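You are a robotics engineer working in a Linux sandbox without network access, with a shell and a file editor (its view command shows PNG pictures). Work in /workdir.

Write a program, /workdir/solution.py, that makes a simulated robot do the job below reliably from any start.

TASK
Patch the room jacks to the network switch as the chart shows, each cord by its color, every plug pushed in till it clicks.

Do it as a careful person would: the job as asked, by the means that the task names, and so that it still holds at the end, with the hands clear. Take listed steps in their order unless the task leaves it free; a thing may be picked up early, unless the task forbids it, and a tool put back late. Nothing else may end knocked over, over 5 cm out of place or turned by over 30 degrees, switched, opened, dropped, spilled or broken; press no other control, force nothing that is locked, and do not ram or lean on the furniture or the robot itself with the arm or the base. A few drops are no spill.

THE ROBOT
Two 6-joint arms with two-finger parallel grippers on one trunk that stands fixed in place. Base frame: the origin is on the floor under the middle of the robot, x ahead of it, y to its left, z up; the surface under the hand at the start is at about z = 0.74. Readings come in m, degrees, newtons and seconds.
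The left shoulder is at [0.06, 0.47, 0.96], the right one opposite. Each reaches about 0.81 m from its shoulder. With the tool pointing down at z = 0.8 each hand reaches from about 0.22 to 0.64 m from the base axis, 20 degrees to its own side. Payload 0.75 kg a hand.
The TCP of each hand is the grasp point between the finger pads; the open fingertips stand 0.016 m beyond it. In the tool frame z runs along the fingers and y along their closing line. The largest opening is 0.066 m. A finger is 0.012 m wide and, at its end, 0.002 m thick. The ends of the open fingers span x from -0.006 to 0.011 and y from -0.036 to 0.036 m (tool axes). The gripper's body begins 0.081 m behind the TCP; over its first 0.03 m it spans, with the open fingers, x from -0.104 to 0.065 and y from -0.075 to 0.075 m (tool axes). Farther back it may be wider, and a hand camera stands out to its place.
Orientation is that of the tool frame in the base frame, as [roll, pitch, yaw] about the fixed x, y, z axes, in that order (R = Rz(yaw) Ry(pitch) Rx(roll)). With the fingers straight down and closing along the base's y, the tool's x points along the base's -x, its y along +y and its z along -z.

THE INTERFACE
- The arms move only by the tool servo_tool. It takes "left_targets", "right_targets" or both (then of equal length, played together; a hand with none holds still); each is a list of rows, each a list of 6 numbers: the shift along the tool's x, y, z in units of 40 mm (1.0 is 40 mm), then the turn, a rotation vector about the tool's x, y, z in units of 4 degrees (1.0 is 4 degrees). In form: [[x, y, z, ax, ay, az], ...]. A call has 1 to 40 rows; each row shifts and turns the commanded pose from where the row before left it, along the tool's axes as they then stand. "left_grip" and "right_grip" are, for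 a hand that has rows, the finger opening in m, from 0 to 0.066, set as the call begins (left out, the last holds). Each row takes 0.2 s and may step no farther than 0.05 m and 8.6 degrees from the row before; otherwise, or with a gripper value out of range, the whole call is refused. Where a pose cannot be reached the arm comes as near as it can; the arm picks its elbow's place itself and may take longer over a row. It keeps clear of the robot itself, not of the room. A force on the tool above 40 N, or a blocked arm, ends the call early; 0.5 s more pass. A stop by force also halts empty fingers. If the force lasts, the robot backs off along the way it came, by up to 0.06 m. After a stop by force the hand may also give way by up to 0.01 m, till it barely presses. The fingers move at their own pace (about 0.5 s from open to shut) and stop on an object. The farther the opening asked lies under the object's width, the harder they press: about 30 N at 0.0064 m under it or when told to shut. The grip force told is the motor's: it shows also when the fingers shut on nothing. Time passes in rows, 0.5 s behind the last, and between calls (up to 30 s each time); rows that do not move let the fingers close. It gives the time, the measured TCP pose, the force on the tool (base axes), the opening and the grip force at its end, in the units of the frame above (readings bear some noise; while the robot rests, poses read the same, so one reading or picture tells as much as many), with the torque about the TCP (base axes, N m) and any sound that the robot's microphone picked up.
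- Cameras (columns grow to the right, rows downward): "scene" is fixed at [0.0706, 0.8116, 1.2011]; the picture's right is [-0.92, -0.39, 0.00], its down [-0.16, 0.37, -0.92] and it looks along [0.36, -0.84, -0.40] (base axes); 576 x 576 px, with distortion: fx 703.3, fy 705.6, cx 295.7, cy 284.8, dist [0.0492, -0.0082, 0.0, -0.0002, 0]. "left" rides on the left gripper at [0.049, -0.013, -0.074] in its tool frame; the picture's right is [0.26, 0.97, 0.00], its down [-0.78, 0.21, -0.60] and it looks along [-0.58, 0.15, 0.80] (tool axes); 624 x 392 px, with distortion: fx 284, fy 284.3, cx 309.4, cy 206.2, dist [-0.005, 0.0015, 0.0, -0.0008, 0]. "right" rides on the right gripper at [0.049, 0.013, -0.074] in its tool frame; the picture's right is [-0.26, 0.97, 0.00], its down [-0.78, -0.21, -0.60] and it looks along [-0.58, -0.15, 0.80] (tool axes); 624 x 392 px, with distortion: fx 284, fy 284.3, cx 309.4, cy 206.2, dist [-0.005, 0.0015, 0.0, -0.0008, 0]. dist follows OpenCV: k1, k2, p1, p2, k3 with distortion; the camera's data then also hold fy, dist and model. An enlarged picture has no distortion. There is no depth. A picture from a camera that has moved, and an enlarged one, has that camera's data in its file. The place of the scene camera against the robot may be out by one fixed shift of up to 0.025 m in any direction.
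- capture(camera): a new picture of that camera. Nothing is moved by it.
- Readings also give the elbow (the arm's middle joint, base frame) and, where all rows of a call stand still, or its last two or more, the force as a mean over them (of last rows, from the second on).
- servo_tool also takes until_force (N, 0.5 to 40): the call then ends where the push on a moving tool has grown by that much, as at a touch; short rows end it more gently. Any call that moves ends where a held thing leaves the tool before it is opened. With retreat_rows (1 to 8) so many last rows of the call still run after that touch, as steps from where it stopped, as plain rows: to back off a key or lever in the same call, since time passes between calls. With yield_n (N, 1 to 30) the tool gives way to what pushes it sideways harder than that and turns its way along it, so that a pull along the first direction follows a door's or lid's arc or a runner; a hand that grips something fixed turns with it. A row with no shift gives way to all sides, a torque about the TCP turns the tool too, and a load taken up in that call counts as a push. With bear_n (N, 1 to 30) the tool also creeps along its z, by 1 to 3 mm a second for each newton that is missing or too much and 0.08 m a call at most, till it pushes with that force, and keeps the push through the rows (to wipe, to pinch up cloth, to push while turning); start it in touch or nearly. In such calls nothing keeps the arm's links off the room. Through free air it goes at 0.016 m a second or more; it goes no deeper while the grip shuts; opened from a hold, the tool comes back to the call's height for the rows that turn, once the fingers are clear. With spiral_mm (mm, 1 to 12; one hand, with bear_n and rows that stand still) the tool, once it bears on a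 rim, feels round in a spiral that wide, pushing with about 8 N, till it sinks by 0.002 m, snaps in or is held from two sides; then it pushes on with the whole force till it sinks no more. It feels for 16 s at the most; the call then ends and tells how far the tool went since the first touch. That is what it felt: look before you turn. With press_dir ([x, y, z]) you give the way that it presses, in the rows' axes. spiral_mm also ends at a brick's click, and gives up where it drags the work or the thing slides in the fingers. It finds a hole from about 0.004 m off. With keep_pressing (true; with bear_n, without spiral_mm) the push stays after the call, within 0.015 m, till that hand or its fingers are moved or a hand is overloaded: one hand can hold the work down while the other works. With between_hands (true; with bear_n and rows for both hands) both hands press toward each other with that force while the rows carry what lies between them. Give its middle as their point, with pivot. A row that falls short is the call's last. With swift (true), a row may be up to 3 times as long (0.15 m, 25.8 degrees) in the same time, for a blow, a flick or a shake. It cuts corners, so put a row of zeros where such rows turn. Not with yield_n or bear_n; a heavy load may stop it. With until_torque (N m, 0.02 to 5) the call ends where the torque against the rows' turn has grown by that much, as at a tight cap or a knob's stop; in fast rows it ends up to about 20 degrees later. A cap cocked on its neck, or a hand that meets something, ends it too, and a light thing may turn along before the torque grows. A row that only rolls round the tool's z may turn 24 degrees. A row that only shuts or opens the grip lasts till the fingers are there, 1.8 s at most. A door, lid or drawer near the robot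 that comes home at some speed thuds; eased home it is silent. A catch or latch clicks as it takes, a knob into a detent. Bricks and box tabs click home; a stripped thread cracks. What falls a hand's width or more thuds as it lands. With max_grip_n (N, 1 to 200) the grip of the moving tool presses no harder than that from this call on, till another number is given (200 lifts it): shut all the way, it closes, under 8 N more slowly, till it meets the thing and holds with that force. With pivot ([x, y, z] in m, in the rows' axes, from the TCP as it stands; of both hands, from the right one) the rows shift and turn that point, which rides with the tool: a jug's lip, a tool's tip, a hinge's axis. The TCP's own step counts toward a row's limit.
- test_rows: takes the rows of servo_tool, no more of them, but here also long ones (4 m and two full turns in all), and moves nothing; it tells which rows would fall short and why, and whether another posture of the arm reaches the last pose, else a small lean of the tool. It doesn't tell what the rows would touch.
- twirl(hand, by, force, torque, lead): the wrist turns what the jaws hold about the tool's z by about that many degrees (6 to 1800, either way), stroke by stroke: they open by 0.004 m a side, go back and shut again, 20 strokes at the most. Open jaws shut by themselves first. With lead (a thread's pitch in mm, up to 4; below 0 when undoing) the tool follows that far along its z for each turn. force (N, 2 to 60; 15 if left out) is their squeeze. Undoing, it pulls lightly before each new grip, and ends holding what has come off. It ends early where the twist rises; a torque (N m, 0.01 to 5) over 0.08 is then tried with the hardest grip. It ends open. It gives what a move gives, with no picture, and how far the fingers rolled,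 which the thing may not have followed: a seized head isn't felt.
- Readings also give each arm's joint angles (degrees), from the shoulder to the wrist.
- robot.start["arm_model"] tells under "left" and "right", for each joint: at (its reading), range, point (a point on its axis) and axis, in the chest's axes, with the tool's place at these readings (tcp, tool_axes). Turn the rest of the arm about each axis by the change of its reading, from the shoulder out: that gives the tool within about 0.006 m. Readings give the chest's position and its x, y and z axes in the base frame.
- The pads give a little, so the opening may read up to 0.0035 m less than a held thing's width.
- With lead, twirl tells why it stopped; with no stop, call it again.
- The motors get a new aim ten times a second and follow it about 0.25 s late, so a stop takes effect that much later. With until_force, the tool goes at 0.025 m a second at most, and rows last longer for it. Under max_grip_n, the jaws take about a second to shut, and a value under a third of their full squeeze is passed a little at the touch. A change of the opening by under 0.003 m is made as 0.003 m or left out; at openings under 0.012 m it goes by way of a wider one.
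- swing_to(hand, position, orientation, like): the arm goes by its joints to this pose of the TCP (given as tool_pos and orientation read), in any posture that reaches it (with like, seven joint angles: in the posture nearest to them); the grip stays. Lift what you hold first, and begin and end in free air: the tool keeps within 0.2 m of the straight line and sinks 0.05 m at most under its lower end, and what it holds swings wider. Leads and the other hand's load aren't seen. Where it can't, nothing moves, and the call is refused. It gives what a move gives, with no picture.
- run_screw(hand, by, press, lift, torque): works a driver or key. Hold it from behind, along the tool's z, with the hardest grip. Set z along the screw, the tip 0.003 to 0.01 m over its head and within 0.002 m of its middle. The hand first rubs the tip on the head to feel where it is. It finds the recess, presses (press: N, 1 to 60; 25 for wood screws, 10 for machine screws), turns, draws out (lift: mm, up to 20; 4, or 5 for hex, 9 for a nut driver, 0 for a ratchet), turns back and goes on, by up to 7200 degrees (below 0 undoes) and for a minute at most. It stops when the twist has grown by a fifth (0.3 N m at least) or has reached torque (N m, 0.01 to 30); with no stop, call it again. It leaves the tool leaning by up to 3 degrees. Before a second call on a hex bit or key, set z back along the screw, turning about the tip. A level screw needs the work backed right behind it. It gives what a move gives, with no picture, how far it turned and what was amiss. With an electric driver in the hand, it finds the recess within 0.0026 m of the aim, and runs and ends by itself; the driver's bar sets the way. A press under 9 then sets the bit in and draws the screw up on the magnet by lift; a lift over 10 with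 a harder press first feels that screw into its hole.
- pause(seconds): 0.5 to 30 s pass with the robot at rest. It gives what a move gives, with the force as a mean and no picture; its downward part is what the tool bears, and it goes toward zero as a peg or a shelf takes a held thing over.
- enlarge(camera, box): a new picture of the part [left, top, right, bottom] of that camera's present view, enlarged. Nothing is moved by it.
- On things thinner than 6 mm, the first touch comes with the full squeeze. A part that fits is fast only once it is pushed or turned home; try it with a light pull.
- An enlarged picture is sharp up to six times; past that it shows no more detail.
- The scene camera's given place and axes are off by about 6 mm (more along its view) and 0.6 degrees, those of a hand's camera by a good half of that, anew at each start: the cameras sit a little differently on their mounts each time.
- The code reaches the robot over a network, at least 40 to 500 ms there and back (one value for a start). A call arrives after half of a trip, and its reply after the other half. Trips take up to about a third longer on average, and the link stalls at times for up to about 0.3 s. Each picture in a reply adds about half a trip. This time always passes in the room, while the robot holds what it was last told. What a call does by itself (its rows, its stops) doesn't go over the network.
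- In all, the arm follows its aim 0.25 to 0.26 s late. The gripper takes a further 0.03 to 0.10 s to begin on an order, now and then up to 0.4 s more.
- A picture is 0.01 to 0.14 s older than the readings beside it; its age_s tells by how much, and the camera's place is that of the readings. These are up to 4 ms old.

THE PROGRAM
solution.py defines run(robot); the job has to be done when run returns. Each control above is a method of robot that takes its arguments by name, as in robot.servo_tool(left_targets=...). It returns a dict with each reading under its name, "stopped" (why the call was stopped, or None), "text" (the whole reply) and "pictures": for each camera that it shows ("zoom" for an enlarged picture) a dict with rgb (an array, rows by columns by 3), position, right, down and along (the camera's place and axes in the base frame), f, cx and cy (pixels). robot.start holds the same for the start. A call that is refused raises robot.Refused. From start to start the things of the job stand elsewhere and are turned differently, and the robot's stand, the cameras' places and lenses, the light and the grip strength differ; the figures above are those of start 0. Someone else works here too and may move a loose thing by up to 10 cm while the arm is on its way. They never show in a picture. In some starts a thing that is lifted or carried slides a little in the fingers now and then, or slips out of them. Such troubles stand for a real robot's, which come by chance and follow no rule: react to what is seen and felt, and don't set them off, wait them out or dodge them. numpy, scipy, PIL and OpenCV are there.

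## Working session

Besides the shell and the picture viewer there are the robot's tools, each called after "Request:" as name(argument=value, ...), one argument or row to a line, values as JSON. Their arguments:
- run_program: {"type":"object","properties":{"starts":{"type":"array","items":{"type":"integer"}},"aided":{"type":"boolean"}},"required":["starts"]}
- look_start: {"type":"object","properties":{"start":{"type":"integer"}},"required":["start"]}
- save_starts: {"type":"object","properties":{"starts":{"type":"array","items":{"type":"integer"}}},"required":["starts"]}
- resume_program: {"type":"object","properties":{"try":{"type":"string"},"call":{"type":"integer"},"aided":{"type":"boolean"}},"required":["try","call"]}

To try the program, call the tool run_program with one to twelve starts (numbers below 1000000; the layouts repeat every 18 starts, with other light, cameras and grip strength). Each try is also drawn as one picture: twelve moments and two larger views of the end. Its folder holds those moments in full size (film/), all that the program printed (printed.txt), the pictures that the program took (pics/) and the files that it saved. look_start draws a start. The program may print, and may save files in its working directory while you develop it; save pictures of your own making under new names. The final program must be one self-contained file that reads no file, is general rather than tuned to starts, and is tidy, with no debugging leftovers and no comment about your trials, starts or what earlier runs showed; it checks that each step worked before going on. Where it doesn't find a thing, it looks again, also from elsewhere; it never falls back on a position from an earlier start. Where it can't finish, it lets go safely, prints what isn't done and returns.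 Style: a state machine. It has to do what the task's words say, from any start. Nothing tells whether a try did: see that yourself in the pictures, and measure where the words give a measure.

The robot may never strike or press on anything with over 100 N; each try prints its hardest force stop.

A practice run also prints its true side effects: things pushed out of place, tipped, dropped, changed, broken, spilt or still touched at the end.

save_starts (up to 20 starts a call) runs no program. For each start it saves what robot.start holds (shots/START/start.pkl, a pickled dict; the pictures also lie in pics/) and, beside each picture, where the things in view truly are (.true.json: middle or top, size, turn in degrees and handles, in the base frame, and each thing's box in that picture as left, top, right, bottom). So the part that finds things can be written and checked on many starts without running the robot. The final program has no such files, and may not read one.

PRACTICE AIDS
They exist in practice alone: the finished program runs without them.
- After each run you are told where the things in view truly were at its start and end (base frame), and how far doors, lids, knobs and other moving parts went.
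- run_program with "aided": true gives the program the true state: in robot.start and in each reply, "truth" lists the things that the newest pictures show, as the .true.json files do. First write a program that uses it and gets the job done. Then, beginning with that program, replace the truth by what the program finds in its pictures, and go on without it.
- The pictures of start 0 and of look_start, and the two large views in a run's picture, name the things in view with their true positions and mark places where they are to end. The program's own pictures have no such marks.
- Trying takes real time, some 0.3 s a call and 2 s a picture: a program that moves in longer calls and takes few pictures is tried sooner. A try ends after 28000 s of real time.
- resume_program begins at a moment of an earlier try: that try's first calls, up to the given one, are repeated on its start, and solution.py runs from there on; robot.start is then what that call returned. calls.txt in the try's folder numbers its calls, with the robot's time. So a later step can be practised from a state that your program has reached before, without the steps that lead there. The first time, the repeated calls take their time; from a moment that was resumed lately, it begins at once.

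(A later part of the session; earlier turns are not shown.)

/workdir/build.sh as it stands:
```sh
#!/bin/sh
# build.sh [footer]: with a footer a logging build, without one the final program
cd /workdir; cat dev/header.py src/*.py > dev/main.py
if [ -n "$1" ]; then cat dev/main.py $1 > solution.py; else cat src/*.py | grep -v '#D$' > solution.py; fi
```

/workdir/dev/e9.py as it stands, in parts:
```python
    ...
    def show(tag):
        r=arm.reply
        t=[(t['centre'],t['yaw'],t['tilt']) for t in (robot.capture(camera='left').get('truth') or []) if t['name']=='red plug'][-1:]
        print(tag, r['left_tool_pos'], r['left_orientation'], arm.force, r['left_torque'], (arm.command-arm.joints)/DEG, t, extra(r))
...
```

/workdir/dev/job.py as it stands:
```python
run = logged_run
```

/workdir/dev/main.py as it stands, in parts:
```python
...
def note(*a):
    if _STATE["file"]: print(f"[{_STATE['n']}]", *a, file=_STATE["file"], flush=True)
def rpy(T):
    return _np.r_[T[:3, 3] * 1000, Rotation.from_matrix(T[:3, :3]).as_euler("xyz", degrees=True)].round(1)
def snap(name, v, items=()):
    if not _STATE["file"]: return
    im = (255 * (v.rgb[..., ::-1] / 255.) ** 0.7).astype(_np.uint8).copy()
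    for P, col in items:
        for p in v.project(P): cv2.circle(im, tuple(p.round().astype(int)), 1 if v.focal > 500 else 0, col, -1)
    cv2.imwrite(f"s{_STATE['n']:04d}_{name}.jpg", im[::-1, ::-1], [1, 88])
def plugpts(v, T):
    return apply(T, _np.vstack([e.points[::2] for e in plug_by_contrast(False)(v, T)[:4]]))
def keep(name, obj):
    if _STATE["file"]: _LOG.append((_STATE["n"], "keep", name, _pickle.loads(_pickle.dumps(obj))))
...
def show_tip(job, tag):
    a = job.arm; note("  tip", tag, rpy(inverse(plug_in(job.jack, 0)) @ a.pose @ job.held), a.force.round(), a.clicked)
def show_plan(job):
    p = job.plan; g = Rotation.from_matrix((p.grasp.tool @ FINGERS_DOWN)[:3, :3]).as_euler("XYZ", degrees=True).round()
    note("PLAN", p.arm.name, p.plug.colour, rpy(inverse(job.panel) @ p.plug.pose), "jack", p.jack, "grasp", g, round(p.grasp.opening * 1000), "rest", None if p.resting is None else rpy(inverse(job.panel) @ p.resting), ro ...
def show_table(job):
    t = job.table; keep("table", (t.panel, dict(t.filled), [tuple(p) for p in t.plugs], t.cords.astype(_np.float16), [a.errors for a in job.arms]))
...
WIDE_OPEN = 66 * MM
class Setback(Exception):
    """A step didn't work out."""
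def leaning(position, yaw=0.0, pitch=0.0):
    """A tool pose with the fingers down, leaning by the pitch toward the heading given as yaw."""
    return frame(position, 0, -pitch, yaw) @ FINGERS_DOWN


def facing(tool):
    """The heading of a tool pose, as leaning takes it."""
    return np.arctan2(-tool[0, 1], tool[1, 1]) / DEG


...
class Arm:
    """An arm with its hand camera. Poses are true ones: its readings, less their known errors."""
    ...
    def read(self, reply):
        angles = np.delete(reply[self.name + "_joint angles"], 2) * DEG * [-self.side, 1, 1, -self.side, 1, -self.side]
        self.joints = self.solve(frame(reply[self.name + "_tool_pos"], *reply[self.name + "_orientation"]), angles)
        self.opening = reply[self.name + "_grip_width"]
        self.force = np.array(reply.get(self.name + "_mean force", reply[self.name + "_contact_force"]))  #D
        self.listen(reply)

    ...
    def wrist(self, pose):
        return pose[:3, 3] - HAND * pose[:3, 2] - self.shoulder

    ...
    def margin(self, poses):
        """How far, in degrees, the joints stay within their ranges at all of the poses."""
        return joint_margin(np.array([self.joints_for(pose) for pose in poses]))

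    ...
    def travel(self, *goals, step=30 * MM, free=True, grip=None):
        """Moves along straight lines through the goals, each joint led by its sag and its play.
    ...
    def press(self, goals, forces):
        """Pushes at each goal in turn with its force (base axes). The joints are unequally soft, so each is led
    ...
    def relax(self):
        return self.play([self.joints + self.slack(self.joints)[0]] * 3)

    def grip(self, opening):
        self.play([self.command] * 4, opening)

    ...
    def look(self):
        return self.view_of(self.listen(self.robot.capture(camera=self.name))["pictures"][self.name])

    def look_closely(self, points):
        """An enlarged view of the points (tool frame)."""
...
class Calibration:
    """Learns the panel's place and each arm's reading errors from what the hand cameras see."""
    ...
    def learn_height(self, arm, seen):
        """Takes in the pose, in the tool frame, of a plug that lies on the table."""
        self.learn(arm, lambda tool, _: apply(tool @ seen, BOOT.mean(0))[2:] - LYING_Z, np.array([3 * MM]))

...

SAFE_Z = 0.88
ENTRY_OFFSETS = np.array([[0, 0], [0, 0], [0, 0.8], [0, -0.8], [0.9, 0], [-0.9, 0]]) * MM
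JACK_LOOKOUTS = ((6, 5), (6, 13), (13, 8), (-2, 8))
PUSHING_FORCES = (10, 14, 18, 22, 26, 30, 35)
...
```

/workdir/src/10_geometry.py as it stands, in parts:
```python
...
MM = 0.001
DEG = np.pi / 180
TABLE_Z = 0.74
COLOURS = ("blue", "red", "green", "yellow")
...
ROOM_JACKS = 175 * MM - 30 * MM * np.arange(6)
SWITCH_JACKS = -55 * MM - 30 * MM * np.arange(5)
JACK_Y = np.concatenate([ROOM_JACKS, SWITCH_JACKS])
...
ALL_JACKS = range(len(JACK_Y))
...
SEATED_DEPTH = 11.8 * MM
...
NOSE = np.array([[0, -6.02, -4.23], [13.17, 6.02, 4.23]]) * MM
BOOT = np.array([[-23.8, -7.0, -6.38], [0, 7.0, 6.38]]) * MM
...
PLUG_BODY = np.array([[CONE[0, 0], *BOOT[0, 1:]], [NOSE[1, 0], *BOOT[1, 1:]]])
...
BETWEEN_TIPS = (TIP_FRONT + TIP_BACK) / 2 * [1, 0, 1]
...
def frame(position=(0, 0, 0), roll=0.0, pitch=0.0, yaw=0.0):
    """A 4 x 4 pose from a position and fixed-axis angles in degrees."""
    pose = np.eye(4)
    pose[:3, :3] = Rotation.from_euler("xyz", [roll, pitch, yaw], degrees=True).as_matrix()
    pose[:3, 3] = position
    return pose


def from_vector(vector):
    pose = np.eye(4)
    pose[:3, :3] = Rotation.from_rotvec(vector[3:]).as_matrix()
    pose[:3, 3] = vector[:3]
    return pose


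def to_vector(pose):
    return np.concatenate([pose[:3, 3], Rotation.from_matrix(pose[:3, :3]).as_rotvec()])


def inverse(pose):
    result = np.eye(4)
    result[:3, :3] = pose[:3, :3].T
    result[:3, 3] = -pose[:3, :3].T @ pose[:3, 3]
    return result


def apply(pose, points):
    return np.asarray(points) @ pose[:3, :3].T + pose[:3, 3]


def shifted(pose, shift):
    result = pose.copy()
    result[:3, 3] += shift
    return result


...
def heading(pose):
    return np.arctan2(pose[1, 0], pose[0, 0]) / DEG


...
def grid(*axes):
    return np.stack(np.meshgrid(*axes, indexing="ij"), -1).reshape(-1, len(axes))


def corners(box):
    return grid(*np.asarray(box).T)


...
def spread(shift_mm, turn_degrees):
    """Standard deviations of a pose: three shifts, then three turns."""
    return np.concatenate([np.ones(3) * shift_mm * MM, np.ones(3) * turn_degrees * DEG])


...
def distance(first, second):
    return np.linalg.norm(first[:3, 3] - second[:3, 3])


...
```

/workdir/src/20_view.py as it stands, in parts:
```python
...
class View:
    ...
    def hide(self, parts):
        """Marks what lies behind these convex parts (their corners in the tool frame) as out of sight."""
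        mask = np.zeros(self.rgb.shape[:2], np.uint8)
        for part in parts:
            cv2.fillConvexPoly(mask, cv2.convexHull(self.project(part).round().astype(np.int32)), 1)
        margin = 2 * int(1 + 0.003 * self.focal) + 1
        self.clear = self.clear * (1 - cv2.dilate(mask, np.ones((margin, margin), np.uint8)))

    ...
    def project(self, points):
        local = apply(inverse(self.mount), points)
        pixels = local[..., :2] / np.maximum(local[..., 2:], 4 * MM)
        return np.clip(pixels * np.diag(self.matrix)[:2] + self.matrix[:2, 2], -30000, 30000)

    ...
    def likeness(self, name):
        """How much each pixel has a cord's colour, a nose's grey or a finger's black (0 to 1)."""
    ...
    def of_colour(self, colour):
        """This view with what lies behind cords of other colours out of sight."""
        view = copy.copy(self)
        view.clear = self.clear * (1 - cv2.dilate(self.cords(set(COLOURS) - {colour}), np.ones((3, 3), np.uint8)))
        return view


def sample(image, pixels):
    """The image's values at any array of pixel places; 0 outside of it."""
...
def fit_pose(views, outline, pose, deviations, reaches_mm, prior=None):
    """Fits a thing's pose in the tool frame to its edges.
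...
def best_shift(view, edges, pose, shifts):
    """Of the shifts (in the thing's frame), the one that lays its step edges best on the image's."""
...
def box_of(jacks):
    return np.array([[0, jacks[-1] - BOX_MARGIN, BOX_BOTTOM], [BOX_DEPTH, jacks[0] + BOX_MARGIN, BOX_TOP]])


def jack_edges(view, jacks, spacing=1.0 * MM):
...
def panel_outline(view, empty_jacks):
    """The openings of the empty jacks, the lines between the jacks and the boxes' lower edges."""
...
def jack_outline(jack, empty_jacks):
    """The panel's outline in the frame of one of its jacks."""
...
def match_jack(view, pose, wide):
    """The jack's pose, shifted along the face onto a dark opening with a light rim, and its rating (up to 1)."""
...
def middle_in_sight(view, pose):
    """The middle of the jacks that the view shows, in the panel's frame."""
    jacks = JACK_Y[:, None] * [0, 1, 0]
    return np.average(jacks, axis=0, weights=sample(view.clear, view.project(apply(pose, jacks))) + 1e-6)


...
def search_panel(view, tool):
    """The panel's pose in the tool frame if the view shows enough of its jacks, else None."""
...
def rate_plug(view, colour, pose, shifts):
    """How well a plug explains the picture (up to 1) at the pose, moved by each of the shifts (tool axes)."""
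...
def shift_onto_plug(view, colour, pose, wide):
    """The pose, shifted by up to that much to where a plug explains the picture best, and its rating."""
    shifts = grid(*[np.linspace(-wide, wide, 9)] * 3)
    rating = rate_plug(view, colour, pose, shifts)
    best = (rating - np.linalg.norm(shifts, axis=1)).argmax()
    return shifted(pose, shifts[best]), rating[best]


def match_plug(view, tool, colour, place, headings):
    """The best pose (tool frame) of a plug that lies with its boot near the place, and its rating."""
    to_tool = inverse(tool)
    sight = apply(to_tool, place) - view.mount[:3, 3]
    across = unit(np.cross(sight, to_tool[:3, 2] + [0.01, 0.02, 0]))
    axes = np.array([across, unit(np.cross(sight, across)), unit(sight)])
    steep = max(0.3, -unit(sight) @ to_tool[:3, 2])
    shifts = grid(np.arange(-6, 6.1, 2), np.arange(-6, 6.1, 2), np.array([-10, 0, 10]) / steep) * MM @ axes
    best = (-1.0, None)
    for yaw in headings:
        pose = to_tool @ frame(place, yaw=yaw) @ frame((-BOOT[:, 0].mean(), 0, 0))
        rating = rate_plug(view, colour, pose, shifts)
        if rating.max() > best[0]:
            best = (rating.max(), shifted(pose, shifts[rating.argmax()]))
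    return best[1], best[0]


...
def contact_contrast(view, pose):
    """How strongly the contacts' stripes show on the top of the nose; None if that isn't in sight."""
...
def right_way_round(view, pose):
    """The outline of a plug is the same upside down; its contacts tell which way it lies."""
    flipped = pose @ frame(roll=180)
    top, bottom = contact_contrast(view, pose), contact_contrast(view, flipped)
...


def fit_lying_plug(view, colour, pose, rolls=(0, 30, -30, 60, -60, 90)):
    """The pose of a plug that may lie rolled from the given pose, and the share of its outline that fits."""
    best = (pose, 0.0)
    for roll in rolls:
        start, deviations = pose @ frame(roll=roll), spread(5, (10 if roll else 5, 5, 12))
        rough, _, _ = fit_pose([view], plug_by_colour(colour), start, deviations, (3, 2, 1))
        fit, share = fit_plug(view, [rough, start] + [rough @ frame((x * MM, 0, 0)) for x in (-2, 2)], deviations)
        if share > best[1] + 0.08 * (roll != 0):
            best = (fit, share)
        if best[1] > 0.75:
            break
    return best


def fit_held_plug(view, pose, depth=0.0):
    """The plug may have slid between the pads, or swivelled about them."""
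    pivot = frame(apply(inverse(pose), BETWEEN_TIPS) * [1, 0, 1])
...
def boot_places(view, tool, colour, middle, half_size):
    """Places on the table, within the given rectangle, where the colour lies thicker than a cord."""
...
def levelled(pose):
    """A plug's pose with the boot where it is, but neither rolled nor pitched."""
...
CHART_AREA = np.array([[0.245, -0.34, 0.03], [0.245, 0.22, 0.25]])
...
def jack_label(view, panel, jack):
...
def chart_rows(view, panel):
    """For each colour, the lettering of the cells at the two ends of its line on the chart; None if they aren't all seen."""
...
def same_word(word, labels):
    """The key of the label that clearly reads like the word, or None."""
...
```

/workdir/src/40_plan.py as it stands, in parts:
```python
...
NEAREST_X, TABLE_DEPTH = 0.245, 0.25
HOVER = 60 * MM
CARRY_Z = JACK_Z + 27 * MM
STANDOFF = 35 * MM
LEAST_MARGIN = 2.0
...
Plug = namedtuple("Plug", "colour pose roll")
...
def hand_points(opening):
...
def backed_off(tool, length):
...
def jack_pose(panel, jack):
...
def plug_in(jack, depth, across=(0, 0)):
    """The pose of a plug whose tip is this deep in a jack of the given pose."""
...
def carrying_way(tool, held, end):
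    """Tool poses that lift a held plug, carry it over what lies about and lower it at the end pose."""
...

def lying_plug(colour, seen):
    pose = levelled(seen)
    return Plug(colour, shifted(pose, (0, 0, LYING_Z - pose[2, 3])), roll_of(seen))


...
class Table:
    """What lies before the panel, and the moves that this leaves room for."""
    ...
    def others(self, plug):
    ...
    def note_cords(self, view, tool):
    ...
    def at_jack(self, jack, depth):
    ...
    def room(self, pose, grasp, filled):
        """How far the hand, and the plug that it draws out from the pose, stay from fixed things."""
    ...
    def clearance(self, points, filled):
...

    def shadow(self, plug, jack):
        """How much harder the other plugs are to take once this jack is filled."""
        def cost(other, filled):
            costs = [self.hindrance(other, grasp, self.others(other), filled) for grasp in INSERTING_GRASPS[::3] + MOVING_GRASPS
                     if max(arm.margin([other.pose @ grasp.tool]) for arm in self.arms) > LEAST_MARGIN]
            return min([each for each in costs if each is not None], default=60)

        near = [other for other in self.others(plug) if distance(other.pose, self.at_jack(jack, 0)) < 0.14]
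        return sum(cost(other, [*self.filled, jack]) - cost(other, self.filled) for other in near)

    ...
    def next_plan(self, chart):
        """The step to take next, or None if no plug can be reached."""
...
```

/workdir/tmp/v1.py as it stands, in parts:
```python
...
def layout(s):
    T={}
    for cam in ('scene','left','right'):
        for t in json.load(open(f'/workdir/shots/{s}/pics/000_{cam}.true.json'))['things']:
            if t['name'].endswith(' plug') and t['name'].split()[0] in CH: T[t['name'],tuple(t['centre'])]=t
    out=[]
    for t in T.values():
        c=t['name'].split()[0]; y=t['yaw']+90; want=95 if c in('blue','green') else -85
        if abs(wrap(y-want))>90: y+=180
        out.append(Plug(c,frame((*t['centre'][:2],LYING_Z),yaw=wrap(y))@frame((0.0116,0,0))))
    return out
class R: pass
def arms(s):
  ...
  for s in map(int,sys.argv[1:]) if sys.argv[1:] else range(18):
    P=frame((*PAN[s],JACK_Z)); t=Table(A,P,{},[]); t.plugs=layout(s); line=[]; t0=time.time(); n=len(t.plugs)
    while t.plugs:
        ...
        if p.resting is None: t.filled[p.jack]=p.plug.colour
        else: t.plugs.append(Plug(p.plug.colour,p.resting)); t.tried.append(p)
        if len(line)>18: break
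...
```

```bash
cd /workdir && grep -h "closed" runs/024_*/log.txt runs/023_*/log.txt | cut -c1-110 | head -70
```

```text
[54]   closed 0.0128 [-0.5 -2.3 -1.7  0.3 -0.1 -0.2] [-0.7   1.49  0.58]
[92]   closed 0.0128 [ 0.1 -0.4 -0.3  0.2  0.2 -0.1] [-5.64  3.5   0.08]
[130]   closed 0.0128 [-1.8  0.7  0.6 -0.  -0.5 -0.3] [ 1.03 -1.01 -0.08]
[184]   closed 0.0128 [-0.1  0.3 -0.3 -0.   0.  -0.3] [ 0.61 -0.87 -0.29]
[253]   closed 0.0132 [-1.5 -2.2 -1.3  0.5 -0.  -0.6] [ 2.38 -5.46  0.96]
[309]   closed 0.0128 [ 0.3 -0.1 -0.2  0.   0.  -0.1] [-1.73  2.81 -0.09]
[344]   closed 0.0128 [-0.4 -0.5  0.2  0.  -0.2 -0.1] [-1.18  3.63 -0.2 ]
[397]   closed 0.0128 [-0.1 -0.9  0.2 -0.   0.1 -0.2] [ 4.14 -6.5  -0.24]
[447]   closed 0.0128 [-1.4 -0.3 -0.4 -0.1 -0.2 -0.1] [-5.17 -8.78 -0.06]
[475]   closed 0.0128 [-1.3  0.7  2.  -0.1 -0.4  0.1] [ 2.35 -3.51 -0.09]
[506]   closed 0.0128 [ 0.1 -0.  -0.4  0.2  0.2  0.1] [-2.02  3.7   0.1 ]
[611]   closed 0.0128 [-2.6  0.9 -0.4 -0.3 -0.3  0. ] [ 1.36 -2.3  -0.12]
[746]   closed 0.0128 [-1.5  0.2 -0.2 -0.1 -0.3 -0.4] [-0.73  0.04  0.22]
[52]   closed 0.0074 [ 1.1 -0.6 -1.2  0.3  0.1 -0.3] [ 6.19 -6.34 -0.29]
[84]   closed 0.0128 [ 1.9  0.7  0.7 -0.   0.1  0.2] [ 0.31 -1.73 -0.26]
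[135]   closed 0.0128 [-0.6 -0.3  0.7  0.  -0.1 -0.2] [ 0.49 -1.39 -0.22]
[166]   closed 0.0128 [-0.6  0.1 -0.2  0.1 -0.1 -0.2] [ 1.97 -3.05  0.02]
[235]   closed 0.0131 [ 1.4  1.3 -0.1 -0.2  0.1  0.1] [ 2.23 -0.61  0.01]
[286]   closed 0.013 [-0.1  0.3 -1.5  0.  -0.1 -0.3] [ 7.45 -2.91 -0.06]
[335]   closed 0.0128 [ 0.5 -0.3  1.2 -0.2 -0.1 -0.1] [ 5.21 -7.81 -0.2 ]
[369]   closed 0.0128 [-0.5  0.   0.9  0.3 -0.2 -0.3] [ 1.98 -2.43 -0.4 ]
[413]   closed 0.0128 [ 0.5 -0.6  0.1 -0.1  0.1 -0.1] [-1.91  2.62 -0.11]
[446]   closed 0.013 [-1.6 -1.7 -1.   0.  -0.1 -0.3] [0.54 0.46 0.09]
[511]   closed 0.0128 [-2.   0.4  0.2 -0.2 -0.2 -0. ] [ 2.28 -1.38 -0.4 ]
[610]   closed 0.005 [-4.   3.2 -6.3 -0.8 -0.   0.1] [ 5.08 -0.08  6.15]
[671]   closed 0.0132 [ 3.4  2.1 -2.9 -0.6  0.3 -0.3] [5.27 2.9  2.23]
[696]   closed 0.0128 [-1.6  3.5 -2.  -0.2 -0.1  0.1] [-2.8   3.18  1.73]
[721]   closed 0.0128 [-0.9  0.1 -0.4 -0.3  0.1 -0.2] [-2.36  3.21  1.05]
[54]   closed 0.0129 [-0.5  2.2 -1.8 -0.3 -0.3  0. ] [ 0.06 -0.46 -1.43]
[139]   closed 0.0129 [-0.5 -1.4 -1.   0.2 -0.   0.1] [0.75 0.4  0.05]
[227]   closed 0.0129 [ 2.  -0.9  0.7  0.1 -0.  -0. ] [ 0.72 -0.95 -0.32]
[301]   closed 0.0129 [-0.3 -0.4  2.3  0.2 -0.1 -0.1] [ 7.8  17.06 -0.44]
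[387]   closed 0.0129 [ 0.   1.3 -2.2  0.2  0.1  0.2] [-5.24 -8.82 -0.38]
[459]   closed 0.0129 [ 0.4  1.  -0.2 -0.2  0.3  0. ] [-3.08 -4.95  0.11]
[539]   closed 0.0129 [-0.3  0.3 -0.2  0.1 -0.1 -0. ] [ 6.5  12.14 -0.02]
[623]   closed 0.0129 [-0.2 -0.4  1.5  0.  -0.1 -0. ] [ 1.55  2.82 -0.62]
[691]   closed 0.0129 [-0.9  0.9 -0.3  0.2 -0.1  0.2] [ -4.6  -11.42  -0.02]
[53]   closed 0.0129 [-1.  -0.1  0.4 -0.1 -0.  -0.2] [ 0.26 -0.92 -0.22]
[140]   closed 0.0129 [-0.4 -0.8  0.3  0.   0.1  0.1] [ 1.61 -2.76 -0.35]
[212]   closed 0.0129 [-0.7  0.  -0.6  0.2 -0.  -0.1] [-5.36  4.89 -0.4 ]
[261]   closed 0.0129 [-0.9  0.2  0.4  0.2 -0.2  0.1] [ 1.3  -0.79 -0.52]
[333]   closed 0.0129 [-0.5 -0.5  0.3 -0.2 -0.3  0.2] [-1.12  0.81  0.38]
[387]   closed 0.0118 [-4.9 -0.5 -6.   0.  -0.6 -0.1] [-4.12  6.67  3.85]
[437]   closed 0.0129 [-1.  -0.3  0.1  0.3 -0.2  0.2] [ 2.23 -4.86 -0.45]
[719]   closed 0.007 [-0.3 -0.7  0.  -0.  -0.2  0.2] [ 0.36 -0.94 -0.21]
```

```bash
cd /workdir && python3 - <<'EOF'
p='src/40_plan.py'; s=open(p).read()
s=s.replace('''HOVER = 60 * MM
''','''SAFE_Z = 0.88
HOVER = 60 * MM
''')
s=s.replace('''def lying_plug(colour, seen):''','''def peephole(arm, tool):
    """A pose high up from which the camera looks down the way that the fingers take to the tool pose."""
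    upright = leaning((0, 0, 0), facing(tool), 10)
    for share in (1.0, 0.6, 0.3, 0.0):
        turn = to_vector(inverse(upright) @ tool @ frame(pitch=20)) * [0, 0, 0, share, share, share]
        pose = upright @ from_vector(turn)
        eye, sight = apply(pose, arm.mount[:3, 3]), apply(pose @ frame(pitch=-20), (0, 0, 1))
        pose[:3, 3] = apply(tool, BETWEEN_TIPS) + sight * (SAFE_Z + eye[2] - TABLE_Z) / sight[2] - eye
        if arm.margin([pose]) > 4:
            break
    return pose


def lying_plug(colour, seen):''')
s=s.replace('''    def shadow(self, plug, jack):''','''    def way_in(self, plan, view, plug):
        """From a peephole view of the plug (levelled, tool frame): how far behind it the fingers come down, to slide in
        under the cords that lie across it, and how far it is drawn out from under them before it is lifted."""
        grasp = plan.grasp
        ends = grid(np.linspace(-2, 12, 8) * MM, np.outer([-1, 1], grasp.opening / 2 + np.array([0, 2.5]) * MM).ravel(), np.array([16, 4]) * MM)
        cords, foreign = view.cords(COLOURS), view.cords(set(COLOURS) - {plan.plug.colour})

        def possible(back):
            pose = plan.plug.pose @ frame((-back, 0, 0))
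            return (self.room(pose, grasp, self.filled) > 3 * MM
                    and plan.arm.margin([pose @ grasp.tool, backed_off(pose @ grasp.tool, HOVER)]) > LEAST_MARGIN)

        def cost(back):
            pixels = view.project(apply(plug @ frame((-back, 0, 0)) @ grasp.tool, ends))
            return sample(cords, pixels).mean() + 2.5 * back + 0.04 * (back > 0)

        backs = [0, *itertools.takewhile(possible, np.arange(6, 43, 4) * MM)]
        landing = min((back for back in backs if back < 60 * MM + apply(grasp.tool, BETWEEN_TIPS)[0]), key=cost)
        covered = sample(foreign, view.project(apply(plug, grid(np.arange(-24, 15, 2), [-4, 4], [6]) * MM))).sum() > 1.5
        note("  way in", [round(float(cost(b)), 2) for b in backs], round(landing / MM), covered)  #D
        snap("way", view, [(apply(plug @ frame((-landing, 0, 0)) @ grasp.tool, ends), (0, 255, 255))])  #D
        return landing, backs[-1] if covered or landing else 0

    def shadow(self, plug, jack):''')
open(p,'w').write(s)
EOF
cat > src/50_job.py <<'EOF'


# ---------------------------------------------------------------- the job

ANY_ROLL = (0, 30, -30, 60, -60, 90)
JACK_LOOKOUTS = ((6, 5), (6, 13), (13, 8), (-2, 8))
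SEARCH_RADII = np.array([2.0, 2.0, 2.6, 1.5, 3.0]) * MM
PUSHING_FORCES = (7, 11, 15, 19, 23, 27, 31, 35)
MOST_PLANS, MOST_SETBACKS = 45, 24


class Job:
    """The state machine. Each state does one step, checks it and returns the next state."""

    def __init__(self, robot):
        self.robot = robot
        self.arms = [Arm(robot, name) for name in ("left", "right")]
        self.arm = self.arms[0]
        self.calibration = self.table = self.chart = self.plan = None
        self.labels = {}
        # The plug that is being taken (base frame), the plug in the fingers (tool frame) and its jack (base frame).
        self.seen = self.held = self.jack = None
        self.landing = self.retreat = 0
        self.entries = self.plans = self.setbacks = 0

    def run(self):
        state = self.find_panel
        while state:
            note("STATE", state.__name__)  #D
            try:
                state = state()
            except (Setback, self.robot.Refused) as setback:
                note("SETBACK", state.__name__, setback)  #D
                self.setbacks += 1
                state = self.recover if self.setbacks < MOST_SETBACKS + 4 else None
        self.report()

    def report(self):
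        if not self.chart:
            print("Not done: the panel was not found or its chart could not be read.")
            return
        missing = [f"{colour} in jack {jack + 1} from the left"
                   for colour, jacks in self.chart.items() for jack in jacks if jack not in self.table.filled]
        print("Not done: " + ", ".join(missing) if missing else "All plugs are in.")

    @property
    def panel(self):
        return self.calibration.panel

    @property
    def empty_jacks(self):
        return [jack for jack in ALL_JACKS if jack not in self.table.filled]

    @property
    def nearest_first(self):
        return sorted(self.arms, key=lambda arm: arm is not self.arm)

    # ---- moving

    @staticmethod
    def go(arm, goal, grip=None):
        """Takes the hand to the goal, above everything that stands on the table."""
        ends = [shifted(pose, (0, 0, max(0, SAFE_Z - pose[2, 3]))) for pose in (arm.pose, goal)]
        if distance(arm.pose, ends[0]) > 12 * MM:
            arm.travel(ends[0])
        arm.travel(ends[1], goal, grip=grip)

    def park(self, arm):
        goal = leaning((0.30, 0.45 * arm.side, 1.02))
        if distance(arm.pose, goal) > 30 * MM:
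            self.go(arm, goal)

    def bring(self, arm, goal):
        """Only one hand is before the panel at a time."""
        for other in self.arms:
            if other is not arm:
                self.park(other)
        self.arm = arm
        self.go(arm, goal, WIDE_OPEN)

    def lookout(self, arm, place, yaw=0, pitch=0):
        """A tool pose given in the panel's frame, drawn toward the arm's side till it is in easy reach."""
        poses = [self.panel @ leaning(np.add(place, (0, arm.side * aside, 0)), yaw, pitch) for aside in np.arange(0, 0.3, 0.02)]
        return next((pose for pose in poses if arm.margin([pose]) > 8 and np.linalg.norm(arm.wrist(pose)) < 0.555), poses[-1])

    def tool_at_plug(self, behind=0, above=0):
        """The tool pose of the grasp, or one so far behind it along the plug and above it along the fingers."""
        return backed_off(levelled(self.seen) @ frame((-behind, 0, min(behind, 1.5 * MM))) @ self.plan.grasp.tool, above)

    def tool_at_jack(self, depth, across=(0, 0)):
        return plug_in(self.jack, depth, across) @ inverse(self.held)

    def depth_read(self):
        return apply(inverse(self.jack) @ self.arm.pose @ self.held, (NOSE[1, 0], 0, 0))[0]

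    def check_hold(self):
        if not self.plan.grasp.widths[0] < self.arm.opening < self.plan.grasp.widths[1]:
            raise Setback("the fingers don't hold the plug")

    def put_down(self, held, resting):
        """Lays the plug on the table and lets it go."""
        arm = self.arm
        arm.travel(*carrying_way(arm.pose, held, shifted(resting, (0, 0, 3 * MM))), step=15 * MM, free=False)
        self.let_go()

    def let_go(self):
        """Opens the fingers and, only once they are open, draws them back."""
        arm = self.arm
        opening = max(22 * MM, min(arm.opening + 6 * MM, 28 * MM))
        for _ in range(3):
            arm.grip(opening)
            if arm.opening > opening - 4 * MM:
                break
        self.held = None
        arm.travel(backed_off(arm.pose, 50 * MM), step=12 * MM)

    # ---- looking

    def sight_panel(self, view, wide=14 * MM):
        """Finds the panel near where it is expected, and calibrates the arm by it. Gives its pose (tool frame) or None."""
        arm = self.arm
        pose = inverse(arm.pose) @ self.panel
        steps = np.arange(-wide, wide + 0.1 * MM, 0.75 * MM)
        pose = best_shift(view, jack_edges(view, self.empty_jacks, 2 * MM), pose, grid([-8 * MM, 0, 8 * MM], steps, steps))
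        pose, share, count = fit_pose([view], lambda view, _: panel_outline(view, self.empty_jacks), pose, spread(15, 3), (2, 1.2, 0.6, 0.3))
        note("  panel", arm.name, round(share, 2), count)  #D
        if share < 0.6 or count < 35:
            snap("nopanel", view, [(apply(pose, np.vstack([e.points for e in panel_outline(view, self.empty_jacks)])), (0, 0, 255))])  #D
            return None
        self.learn_panel(view, pose, count)
        return pose

    def learn_panel(self, view, pose, count):
        """The face's few edges tell its pitch poorly, and its other angles only where several jacks show."""
        turn = 0.7 if count > 150 else 2.0
        self.calibration.learn_panel(self.arm, pose, middle_in_sight(view, pose), spread(1.5, (turn, 6, turn)))

    def unseen(self, colour):
        table = self.table
        return 2 - list(table.filled.values()).count(colour) - sum(plug.colour == colour for plug in table.plugs)

    def still_lying(self, view, plug):
        """Whether the view shows the plug where it lay before."""
        pose = inverse(self.arm.pose) @ plug.pose @ frame(roll=plug.roll)
        return shift_onto_plug(view, plug.colour, pose, 4 * MM)[1] > 0.75

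    def loose_plugs(self, view, colour, known):
        """The plugs of a colour that the view shows lying on the table, beside those that are known."""
        arm, tool, found = self.arm, self.arm.pose, []
        seated = [view.project(apply(inverse(tool) @ self.table.at_jack(jack, SEATED_DEPTH), BOOT.mean(0))) for jack in self.table.filled]
        for place in boot_places(view, tool, colour, apply(self.panel, (-0.15, 0, 0))[:2], (0.15, 0.42)):
            pixel = view.project(apply(inverse(tool), place))
            if (any(np.linalg.norm(pixel - other) < 12 for other in seated)
                    or any(np.linalg.norm(place - apply(plug.pose, BOOT.mean(0))) < 12 * MM for plug in known + found)):
                continue
            pose, rating = match_plug(view, tool, colour, place, range(0, 360, 10))
            if rating < 0.5:
                continue
            close = arm.look_closely(apply(pose, corners([[-0.045, -0.02, -0.01], [0.025, 0.02, 0.01]]))).of_colour(colour)
            pose, share = fit_lying_plug(close, colour, shift_onto_plug(close, colour, pose, 4 * MM)[0], ANY_ROLL)
            rating = rate_plug(close, colour, pose, np.zeros((1, 3)))[0]
            note("  plug", colour, rpy(inverse(self.panel) @ tool @ pose), round(share, 2), round(rating, 2))  #D
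            snap("plug", close, [(plugpts(close, pose), (0, 255, 255))])  #D
            if rating > 0.45 and share > 0.5 and rating + share > 1.2:
                plug = lying_plug(colour, tool @ right_way_round(close, pose))
                if all(distance(plug.pose, other.pose) > 12 * MM for other in known + found):
                    found.append(plug)
                    if not self.plans:
                        self.calibration.learn_height(arm, pose)
                        tool = arm.pose
            if len(found) == self.unseen(colour):
                break
        return found

    def spot_plugs(self, view, earlier):
        """Adds the plugs that the view shows to those on the table. Those that lie as they did earlier need no closer look."""
        table = self.table
        for colour in self.chart:
            own = view.of_colour(colour)
            for plug in earlier:
                known = [other for other in table.plugs if other.colour == colour]
                if (plug.colour == colour and self.unseen(colour) and self.still_lying(own, plug)
                        and all(distance(plug.pose, other.pose) > 12 * MM for other in known)):
                    table.plugs.append(plug)
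            if self.unseen(colour):
                table.plugs += self.loose_plugs(own, colour, [plug for plug in table.plugs if plug.colour == colour])

    def sight_plug(self, wide, rolls=(0,)):
        """Measures the plug that is to be taken, if it lies within this distance of where it was last seen.
        Tells whether it was seen."""
        arm, colour = self.arm, self.plan.plug.colour
        expected = inverse(arm.pose) @ self.seen
        view = arm.look_closely(apply(expected, corners(PLUG_BODY + np.array([[-1], [1]]) * (wide + 2 * MM)))).of_colour(colour)
        pose, share = fit_lying_plug(view, colour, shift_onto_plug(view, colour, expected, wide)[0], rolls)
        rating = rate_plug(view, colour, pose, np.zeros((1, 3)))[0]
        note("  sight plug", rpy(inverse(expected) @ pose), round(share, 2), round(rating, 2), contact_contrast(view, pose))  #D
        snap("sight", view, [(plugpts(view, pose), (0, 255, 255))])  #D
        if rating < 0.45 or share < 0.45 or rating + share < 1.1 or distance(pose, expected) > 2 * wide + 2 * MM:
            return False
        self.seen = arm.pose @ (right_way_round(view, pose) if rolls is ANY_ROLL else pose)
        return True

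    def sight_held(self):
        """Measures how the plug sits between the fingers, and checks that it can be pushed in so."""
        arm = self.arm
        self.check_hold()
        view = arm.look_closely(apply(self.held, np.array([[-41, -6, -7], [-41, 6, -7], [18, -10, 8], [18, 10, 8]]) * MM))
        pose, share = fit_held_plug(view, self.held)
        note("  held", rpy(inverse(self.plan.grasp.held) @ pose), round(share, 2), contact_contrast(view, pose))  #D
        snap("held", view, [(plugpts(view, pose), (0, 255, 255))])  #D
        gripped = apply(inverse(pose), BETWEEN_TIPS)
        if share < 0.5 or not -20 * MM < gripped[0] < -4 * MM or not -8 * MM < gripped[2] < 3 * MM:
            raise Setback("the plug sits badly in the fingers")
        if share > 0.7 and right_way_round(view, pose) is not pose:
            raise Setback("the plug is upside down")
        tool = self.table.at_jack(self.plan.jack, SEATED_DEPTH) @ inverse(pose)
        if arm.margin([tool]) < 0.5 or self.table.clearance(apply(tool, hand_points(arm.opening)), self.table.filled) < 0.5 * MM:
            raise Setback("the hand has no room at the jack")
        self.held = pose

    def sight_jack(self, wide, deviations):
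        """Measures where the jack is, if it lies within this distance of where it is expected. Tells whether it was seen."""
        arm, pose = self.arm, inverse(self.arm.pose) @ self.jack
        view = arm.look_closely(apply(pose, grid([0], [-1, 1], [-0.6, 1.1]) * (wide + 14 * MM)))
        view.hide(apply(self.held, corners(part)) for part in (NOSE, BOOT))
        seen, rating = match_jack(view, pose, wide)
        seen, share, count = fit_pose([view], jack_outline(self.plan.jack, self.empty_jacks), seen, deviations, (1.0, 0.6, 0.3, 0.3))
        note("  jack", rpy(inverse(pose) @ seen), round(rating, 2), round(share, 2), count)  #D
        snap("jack", view, [(apply(seen, np.vstack([e.points for e in jack_outline(self.plan.jack, self.empty_jacks)(view, seen)])), (0, 0, 255))])  #D
        if rating < 0.4 or share < 0.55 or count < 15:
            return False
        seen = arm.pose @ seen
        self.jack = frame(seen[:3, 3], roll=np.arcsin(seen[2, 1]) / DEG, yaw=heading(seen))
        return True

    # ---- states

    def find_panel(self):
        for x, z, pitch in ((0.32, 0.92, 40), (0.28, 0.96, 30), (0.38, 0.90, 40)):
            for arm, y in itertools.product(self.arms, (0.15, 0.02, 0.32)):
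                self.bring(arm, leaning((x, y * arm.side, z), 0, pitch))
                view = arm.look()
                seen = search_panel(view, arm.pose)
                if seen is not None:
                    self.calibration = Calibration(self.arms, arm.pose @ seen)
                    self.table = Table(self.arms, self.calibration)
                    self.learn_panel(view, seen, 0)
                    return self.calibrate
        return self.withdraw

    def calibrate(self):
        """Each arm looks at the panel from several sides, to learn the errors of its readings."""
        for arm in self.nearest_first:
            self.bring(arm, self.lookout(arm, (-0.14, 0, 0.13), 0, 40))
            view = arm.look()
            seen = search_panel(view, arm.pose)
            if seen is not None:
                self.learn_panel(view, seen, 0)
            for place, yaw, pitch in (((-0.09, 0.05, 0.07), 0, 20), ((-0.12, 0.15, 0.08), -35, 10),
                                      ((-0.11, 0, 0.08), 30, 15), ((-0.19, 0.05, 0.12), 0, 15)):
                arm.travel(self.lookout(arm, np.multiply(place, (1, arm.side, 1)), yaw * arm.side, pitch))
                self.sight_panel(arm.look())
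        note("PANEL", rpy(self.panel))  #D
        return self.read_labels

    def read_labels(self):
        """Reads what is written over each jack."""
        self.labels = {}
        for arm, aside in itertools.product(self.nearest_first, (0, 0.08, -0.08)):
            self.bring(arm, self.lookout(arm, (-0.14, aside, 0.13), 0, 45))
            for row in (ROOM_JACKS, SWITCH_JACKS):
                unread = [jack for jack in ALL_JACKS if JACK_Y[jack] in row and jack not in self.labels]
                if unread:
                    view = arm.look_closely(apply(inverse(arm.pose) @ self.panel, corners(box_of(row) * [0, 1, 1])))
                    panel = self.sight_panel(view)
                    snap("labels", view)  #D
                    for jack in unread * (panel is not None):
                        label = jack_label(view, panel, jack)
                        if label:
                            self.labels[jack] = label
            if len(self.labels) == len(JACK_Y):
                return self.read_chart
        raise Setback("the labels can't be read")

    def read_chart(self):
        """Reads from the chart which room jack and which port each colour joins."""
        rooms = {jack: label for jack, label in self.labels.items() if JACK_Y[jack] in ROOM_JACKS}
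        ports = {jack: label for jack, label in self.labels.items() if jack not in rooms}
        for arm, (aside, yaw) in itertools.product(self.nearest_first, ((-0.06, 0), (-0.06, 14), (-0.06, -14), (0.1, -25), (-0.2, 25))):
            self.bring(arm, self.lookout(arm, (-0.16, aside, 0.2), yaw, 15))
            panel = inverse(arm.pose) @ self.panel
            view = arm.look_closely(apply(panel, corners(CHART_AREA)))
            snap("chart", view)  #D
            keep("chart", (panel, self.labels))  #D
            rows = chart_rows(view, panel) or {}
            chart = {colour: (same_word(room, rooms), same_word(port, ports)) for colour, (room, port) in rows.items()}
            note("CHART", chart)  #D
            if len(set(itertools.chain(*chart.values())) - {None}) == 2 * len(COLOURS):
                self.chart = chart
                return self.survey
        raise Setback("the chart can't be read")

    def survey(self):
        """Looks over the table till all loose plugs are found."""
        table = self.table
        self.plan = self.jack = None
        if len(table.filled) == 2 * len(self.chart):
            return self.verify
        earlier, table.plugs = table.plugs, []
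        for aside, arm, (x, pitch) in itertools.product((0, 0.2), self.nearest_first, ((-0.2, 5), (-0.26, -5), (-0.14, 15))):
            self.bring(arm, self.lookout(arm, (x, aside * arm.side, 0.2), -10 * arm.side, pitch))
            view = arm.look()
            self.sight_panel(view)
            snap("scan", view)  #D
            self.spot_plugs(view, earlier)
            table.note_cords(view, arm.pose)
            if not any(self.unseen(colour) for colour in self.chart):
                break
        show_table(self)  #D
        return self.choose

    def choose(self):
        self.plans += 1
        if self.plans > MOST_PLANS:
            return self.withdraw
        self.plan = self.table.next_plan(self.chart)
        if not self.plan:
            raise Setback("no plug that can be taken was seen")
        show_plan(self)  #D
        return self.peek

    def peek(self):
        """Looks down the way that the fingers will come, to see whether the plug still lies as planned and what lies across it."""
        plan, table = self.plan, self.table
        arm, planned = plan.arm, plan.plug
        self.bring(arm, peephole(arm, planned.pose @ plan.grasp.tool))
        self.seen = planned.pose @ frame(roll=planned.roll)
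        if not self.sight_plug(12 * MM, ANY_ROLL):
            table.plugs = table.others(planned)
            raise Setback("the plug is not where it was")
        plug, (low, high) = lying_plug(planned.colour, self.seen), plan.grasp.rolls
        if (distance(plug.pose, planned.pose) > 14 * MM or abs(heading(inverse(planned.pose) @ plug.pose)) > 14
                or not low - 5 < plug.roll < high + 5):
            table.plugs = table.others(planned) + [plug]
            return self.choose
        pose = inverse(arm.pose) @ levelled(self.seen)
        view = arm.look_closely(apply(pose, corners(np.array([[-75, -22, -6], [20, 22, 15]]) * MM)))
        self.landing, self.retreat = table.way_in(plan, view, pose)
        return self.take

    def take(self):
        """Closes in on the plug, looking again at each step, and grips it."""
        arm, grasp = self.arm, self.plan.grasp
        self.go(arm, self.tool_at_plug(self.landing, HOVER), grasp.opening)
        seen = self.sight_plug(12 * MM)
        arm.travel(self.tool_at_plug(self.landing, 22 * MM), step=10 * MM)
        if not self.sight_plug(5 * MM if seen else 10 * MM) and not seen:
            raise Setback("the plug is not where it was")
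        arm.travel(self.tool_at_plug(self.landing, 0 if self.landing else 4 * MM), step=6 * MM, free=not self.landing)
        self.sight_plug(3 * MM)
        goal = self.tool_at_plug()
        arm.travel(goal, step=4 * MM, free=False)
        note("  landed", rpy(inverse(goal) @ arm.pose), arm.force)  #D
        if arm.pose[2, 3] - goal[2, 3] > 4.5 * MM:
            raise Setback("the fingers came down on something")
        arm.grip(0)
        self.held = grasp.held
        note("  closed", arm.opening, rpy(inverse(goal) @ arm.pose), arm.force)  #D
        if arm.opening < grasp.widths[0]:
            raise Setback("the fingers missed the plug")
        return self.lift

    def lift(self):
        arm = self.arm
        drawn = shifted(arm.pose, levelled(self.seen)[:3, :3] @ (-self.retreat, 0, self.retreat / 15))
        arm.travel(drawn, backed_off(drawn, HOVER), step=12 * MM)
        self.check_hold()
        return self.carry if self.plan.resting is None else self.lay_down

    def lay_down(self):
        self.put_down(self.held, self.plan.resting)
        self.table.plugs = self.table.others(self.plan.plug)
        self.table.tried.append(self.plan)
        return self.survey

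    def carry(self):
        self.sight_held()
        self.jack, self.entries = jack_pose(self.panel, self.plan.jack), 0
        self.arm.travel(*carrying_way(self.arm.pose, self.held, self.jack_lookouts()[0]), step=20 * MM)
        return self.find_jack

    def jack_lookouts(self):
        """Poses of the plug at which the camera sees past it to the jack."""
        return [plug_in(self.jack, -STANDOFF, (-aside * self.arm.side * MM, -below * MM)) for aside, below in JACK_LOOKOUTS]

    def find_jack(self):
        for index, place in enumerate(self.jack_lookouts()):
            if index or self.entries:
                self.arm.travel(place @ inverse(self.held), step=8 * MM)
            self.sight_held()
            if self.sight_jack(13 * MM, spread(5, (1, 2, 1))):
                return self.aim
        raise Setback("the jack is not in sight")

    def aim(self):
        """Brings the plug's tip straight before the jack and measures both once more."""
        self.arm.travel(self.tool_at_jack(-20 * MM), self.tool_at_jack(-11 * MM), step=6 * MM)
        self.sight_held()
        self.sight_jack(4 * MM, spread(1.5, (0.5, 1.5, 0.5)))
        return self.enter

    def enter(self):
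        """Sets the nose on the jack and circles it there under a light push, so that it slips in."""
        arm, steps = self.arm, np.arange(30)
        arm.clicked = False
        arm.travel(self.tool_at_jack(-4 * MM), self.tool_at_jack(1 * MM), step=3 * MM, free=False)
        show_tip(self, "in")  #D
        radii = np.minimum(1, steps / 20) * np.minimum(1, steps[::-1] / 3)
        circle = radii[:, None] * np.column_stack([np.cos(36 * DEG * steps), np.sin(36 * DEG * steps)])
        arm.press([self.tool_at_jack(1.5 * MM, SEARCH_RADII[self.entries] * point) for point in circle],
                  [self.jack[:3, :3] @ (4.5, *(2 * point)) for point in circle])
        show_tip(self, "circle")  #D
        return self.push

    def push(self):
        """Pushes harder and harder till the latch clicks, as long as the plug goes in as far as it should."""
        arm = self.arm
        for force in PUSHING_FORCES:
            arm.press([self.tool_at_jack(min(self.depth_read() + MM, SEATED_DEPTH))], [force * self.jack[:3, 0]])
            show_tip(self, f"{force} N")  #D
            if arm.clicked:
                return self.release
            if self.depth_read() < min((force - 2) / 3, 8) * MM:
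                break
        snap("blocked", arm.look_closely(apply(self.held, grid([-10, 20], [-12, 12], [-5, 12]) * MM)))  #D
        self.entries += 1
        if self.entries == len(SEARCH_RADII):
            raise Setback("the plug doesn't go in")
        self.back_out()
        return self.find_jack

    def back_out(self):
        self.arm.relax()
        self.arm.travel(shifted(self.arm.pose, -max(0, self.depth_read() + 15 * MM) * self.jack[:3, 0]), step=5 * MM, free=False)

    def release(self):
        self.table.filled[self.plan.jack] = self.plan.plug.colour
        self.table.plugs = self.table.others(self.plan.plug)
        self.arm.relax()
        self.let_go()
        return self.survey

    def verify(self):
        """Looks at the plugged jacks. One that shows no plug of its colour counts as empty again."""
        table = self.table
        unsure = dict(table.filled)
        for arm, aside, pitch in itertools.product(self.nearest_first, (0.08, -0.08), (30, 10)):
            self.bring(arm, self.lookout(arm, (-0.13, aside, 0.14), 0, pitch))
            view = arm.look()
            snap("verify", view)  #D
            unsure = {jack: colour for jack, colour in unsure.items()
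                      if not shows_boot(view, colour, inverse(arm.pose) @ table.at_jack(jack, SEATED_DEPTH))}
            note("  unsure", unsure)  #D
            if not unsure:
                return self.withdraw
        for jack in unsure:
            del table.filled[jack]
        return self.survey

    def recover(self):
        """After a setback: leaves a plug that has clicked in, lays any other back, and starts afresh."""
        arm, plan = self.arm, self.plan
        if plan and not any(plan is each for each in self.table.tried):
            self.table.tried.append(plan)
        if self.held is not None and arm.opening > 3 * MM and (arm.pose @ self.held)[2, 3] > TABLE_Z + 25 * MM:
            return self.lay_back
        if arm.pose[2, 3] < SAFE_Z - 20 * MM:
            self.let_go()
        self.held = None
        if self.setbacks >= MOST_SETBACKS:
            return self.withdraw
        return self.survey if self.chart else self.read_labels if self.table else self.find_panel

    def lay_back(self):
        """Lays the plug where it was taken or, if the arm can't get there, down where it is."""
        arm, plan, held = self.arm, self.plan, self.held
        if self.jack is not None:
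            if arm.clicked and distance(arm.pose @ held, plug_in(self.jack, SEATED_DEPTH)) < 6 * MM:
                return self.release
            self.back_out()
        self.held = None
        try:
            self.put_down(inverse(plan.grasp.tool), plan.plug.pose @ frame((-self.retreat, 0, 0)))
        except Setback:
            here = lying_plug(plan.plug.colour, arm.pose @ held).pose
            self.put_down(held, shifted(here, (min(0, self.panel[0, 3] - 80 * MM - here[0, 3]), 0, 0)))
        return self.recover

    def withdraw(self):
        for arm in self.nearest_first:
            self.park(arm)
        return None


def run(robot):
    Job(robot).run()
EOF
python3 - <<'EOF'
p='/workdir/src/20_view.py'; s=open(p).read()
s=s.replace("def fit_lying_plug(view, colour, pose, rolls=(0, 30, -30, 60, -60, 90)):","def fit_lying_plug(view, colour, pose, rolls):")
s=s.replace('''def match_plug(view, tool''','''def shows_boot(view, colour, pose):
    """Whether the view shows a boot of the colour at about that pose."""
    boot = apply(pose, grid([-21, -17, -13, -9, -5], [-5, 0, 5], [5]) * MM)
    pixels = view.project(boot + grid(*[np.linspace(-4, 4, 5) * MM] * 3)[:, None])
    return sample(view.likeness(colour) * view.clear, pixels).mean(1).max() > 0.7


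def match_plug(view, tool''')
open(p,'w').write(s)
p='/workdir/tmp/v1.py'; s=open(p).read()
s=s.replace("@frame((0.0116,0,0))))","@frame((0.0116,0,0)),0))").replace("t=Table(A,P,{},[])","C=R(); C.panel=P; t=Table(A,C)").replace("Plug(p.plug.colour,p.resting)","Plug(p.plug.colour,p.resting,0)")
open(p,'w').write(s)
EOF
cd /workdir; ./build.sh dev/job.py; (python3 tmp/v1.py 0 1 2 3 4 5 6 7 8 > tmp/o1.txt 2>&1 &  python3 tmp/v1.py 9 10 11 12 13 14 15 16 17 > tmp/o2.txt 2>&1; wait); cat tmp/o1.txt tmp/o2.txt
```

```text
0 8 g7Lp18r-22 g3Lp18 r1Lp18 r8Lp25r-8~55 b6Rp18*(-160,-60,86) b6Lp25 b0Rp18*(-160,-40,89) b0Lp18 y5Lp25r-8 y10Lp38~58 5s
1 8 g7Lp-0r-24*(-100,-60,58) g7Lp18r-8 r1Lp-0r24*(-100,40,-93) g3Lp25 r1Lp25r16 r8Lp38 b6Lp25 b0Lp18 y5Lp25 y10Lp38~57 14s
2 8 r1Lp-0r32*(-85,80,-84) g7Rp25r-16 g3Rp18*(-130,40,84) g3Lp18 r1Lp32 r8Lp-0*(-130,-80,-59) r8Rp25 b6Rp32 b0Rp18*(-130,60,98) b0Lp18 y5Lp25 y10Lp18*(-130,-100,-92) y10Rp18 11s
3 8 r1Lp25 r8Lp25r-8~58 g7Lp18r-8~58 g3Lp18 y5Lp25 y10Lp18*(-190,-220,-92) y10Rp25~55 b6Rp32*(-190,-0,99) b6Lp25 b0Lp-18*(-160,-0,105) b0Lp18 10s
4 8 r1Lp-0r32*(-70,120,-65) r1Lp25 r8Lp18*(-145,-100,-66) r8Rp25 g7Rp25r-8 g3Rp32*(-130,80,82) g3Lp25 y5Lp-0r32*(-115,20,-97) y5Lp32r16 y10Lp32*(-130,-120,-72) y10Rp25 b6Rp38 b0Rp18*(-160,60,88) b0Lp18 18s
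5 8 r1Lp18r8 r8Lp18*(-130,-100,-94) g7Rp25r-8 g3Rp18*(-130,40,80) r8Rp18 g3Lp18 b6Rp32 b0Rp18*(-145,60,97) b0Lp18 y5Lp25 y10Lp32*(-130,-140,-102) y10Rp18 7s
6 8 g7Lp18r-8 g3Lp25 r1Lp-0*(-115,80,-113) r1Lp25 r8Lp32 y5Lp18r-22 y10Lp32r-8~57 b6Rp-0r15*(-160,-60,90) b6Rp38~58 b0Lp18 7s
7 8 g7Lp18r-28 g3Lp18 y5Lp-0r15*(-85,-0,-89) y5Lp25 y10Lp32r8 b6Lp25r16 b0Lp18 r1Lp18r8 STUCK [('red', array([ -41.8,   84. , -120. ]))] 11s
8 8 g7Rp25r-8 r1Lp25 r8Lp18*(-130,-40,-78) g3Rp18*(-145,80,75) r8Rp18 g3Lp25 y5Lp32~55 y10Rp25 b6Rp18r8 b0Rp18*(-160,80,84) b0Lp18 9s
9 8 r1Lp38r8 r8Lp38 g7Rp38r-8~58 g3Rp18*(-115,-40,86) g3Lp18 y5Lp25 y10Lp38~58 b6Lp25 b0Lp18 6s
10 8 g7Lp-0r-32*(-70,20,76) g7Lp32 g3Lp25 r1Lp-0r32*(-70,120,-85) r1Lp32 r8Lp25r16~55 y5Lp25r-8 y10Lp38r-8~58 b6Lp25r16 b0Lp25 11s
11 8 y5Lp25r16 y10Lp38~57 r1Lp-0r32*(-85,100,-84) g7Lp-0r-32*(-130,-40,75) r1Lp25 r8Lp38r8 g7Lp18r-8 g3Lp25 b6Lp25 b0Lp18 18s
12 8 g7Lp-0r-32*(-85,-60,84) g7Lp25 r1Lp-0r32*(-70,100,-75) g3Lp18r-8 r1Lp18 r8Lp-32*(-100,20,-100) r8Lp25 y5Lp25r-8 y10Lp32 b6Lp18r16 b0Lp18 14s
13 8 r1Lp18r22 r8Rp-32*(-115,-100,-80) r8Rp25 g7Rp25r-22 g3Rp18*(-145,120,98) g3Lp25 y5Lp38 y10Rp18 b6Rp25r16 b0Rp18*(-160,80,89) b0Lp18 10s
14 6 r1Lp18 g7Rp25r-22 g3Lp-32*(-115,20,74) r8Lp18*(-130,-60,-74) g3Lp18 r8Rp18 b6Rp25r8 y5Lp25 4s
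15 8 r1Lp18r16 g7Rp18r-16 g3Rp18*(-130,60,93) r8Lp18*(-115,-100,-83) r8Rp18 g3Lp18 y5Lp25 y10Rp18r8 b6Rp25r8 b0Rp18*(-145,20,67) b0Lp25 9s
16 8 r1Lp18r22 r8Lp-0*(-175,-20,-82) g7Rp25r-8 g3Rp18*(-130,100,85) g3Lp25 r8Rp18 b6Rp18r8 b0Rp18*(-130,120,73) b0Lp25 y5Lp38 y10Lp18*(-145,-40,-92) y10Rp18 5s
17 8 r1Lp25r16 r8Lp38 g7Rp-0r-24*(-175,-100,98) g7Rp32*(-100,-80,48) g7Lp25 g3Lp18 b6Lp25 b0Lp18 y5Lp25 y10Lp38~57 8s
```

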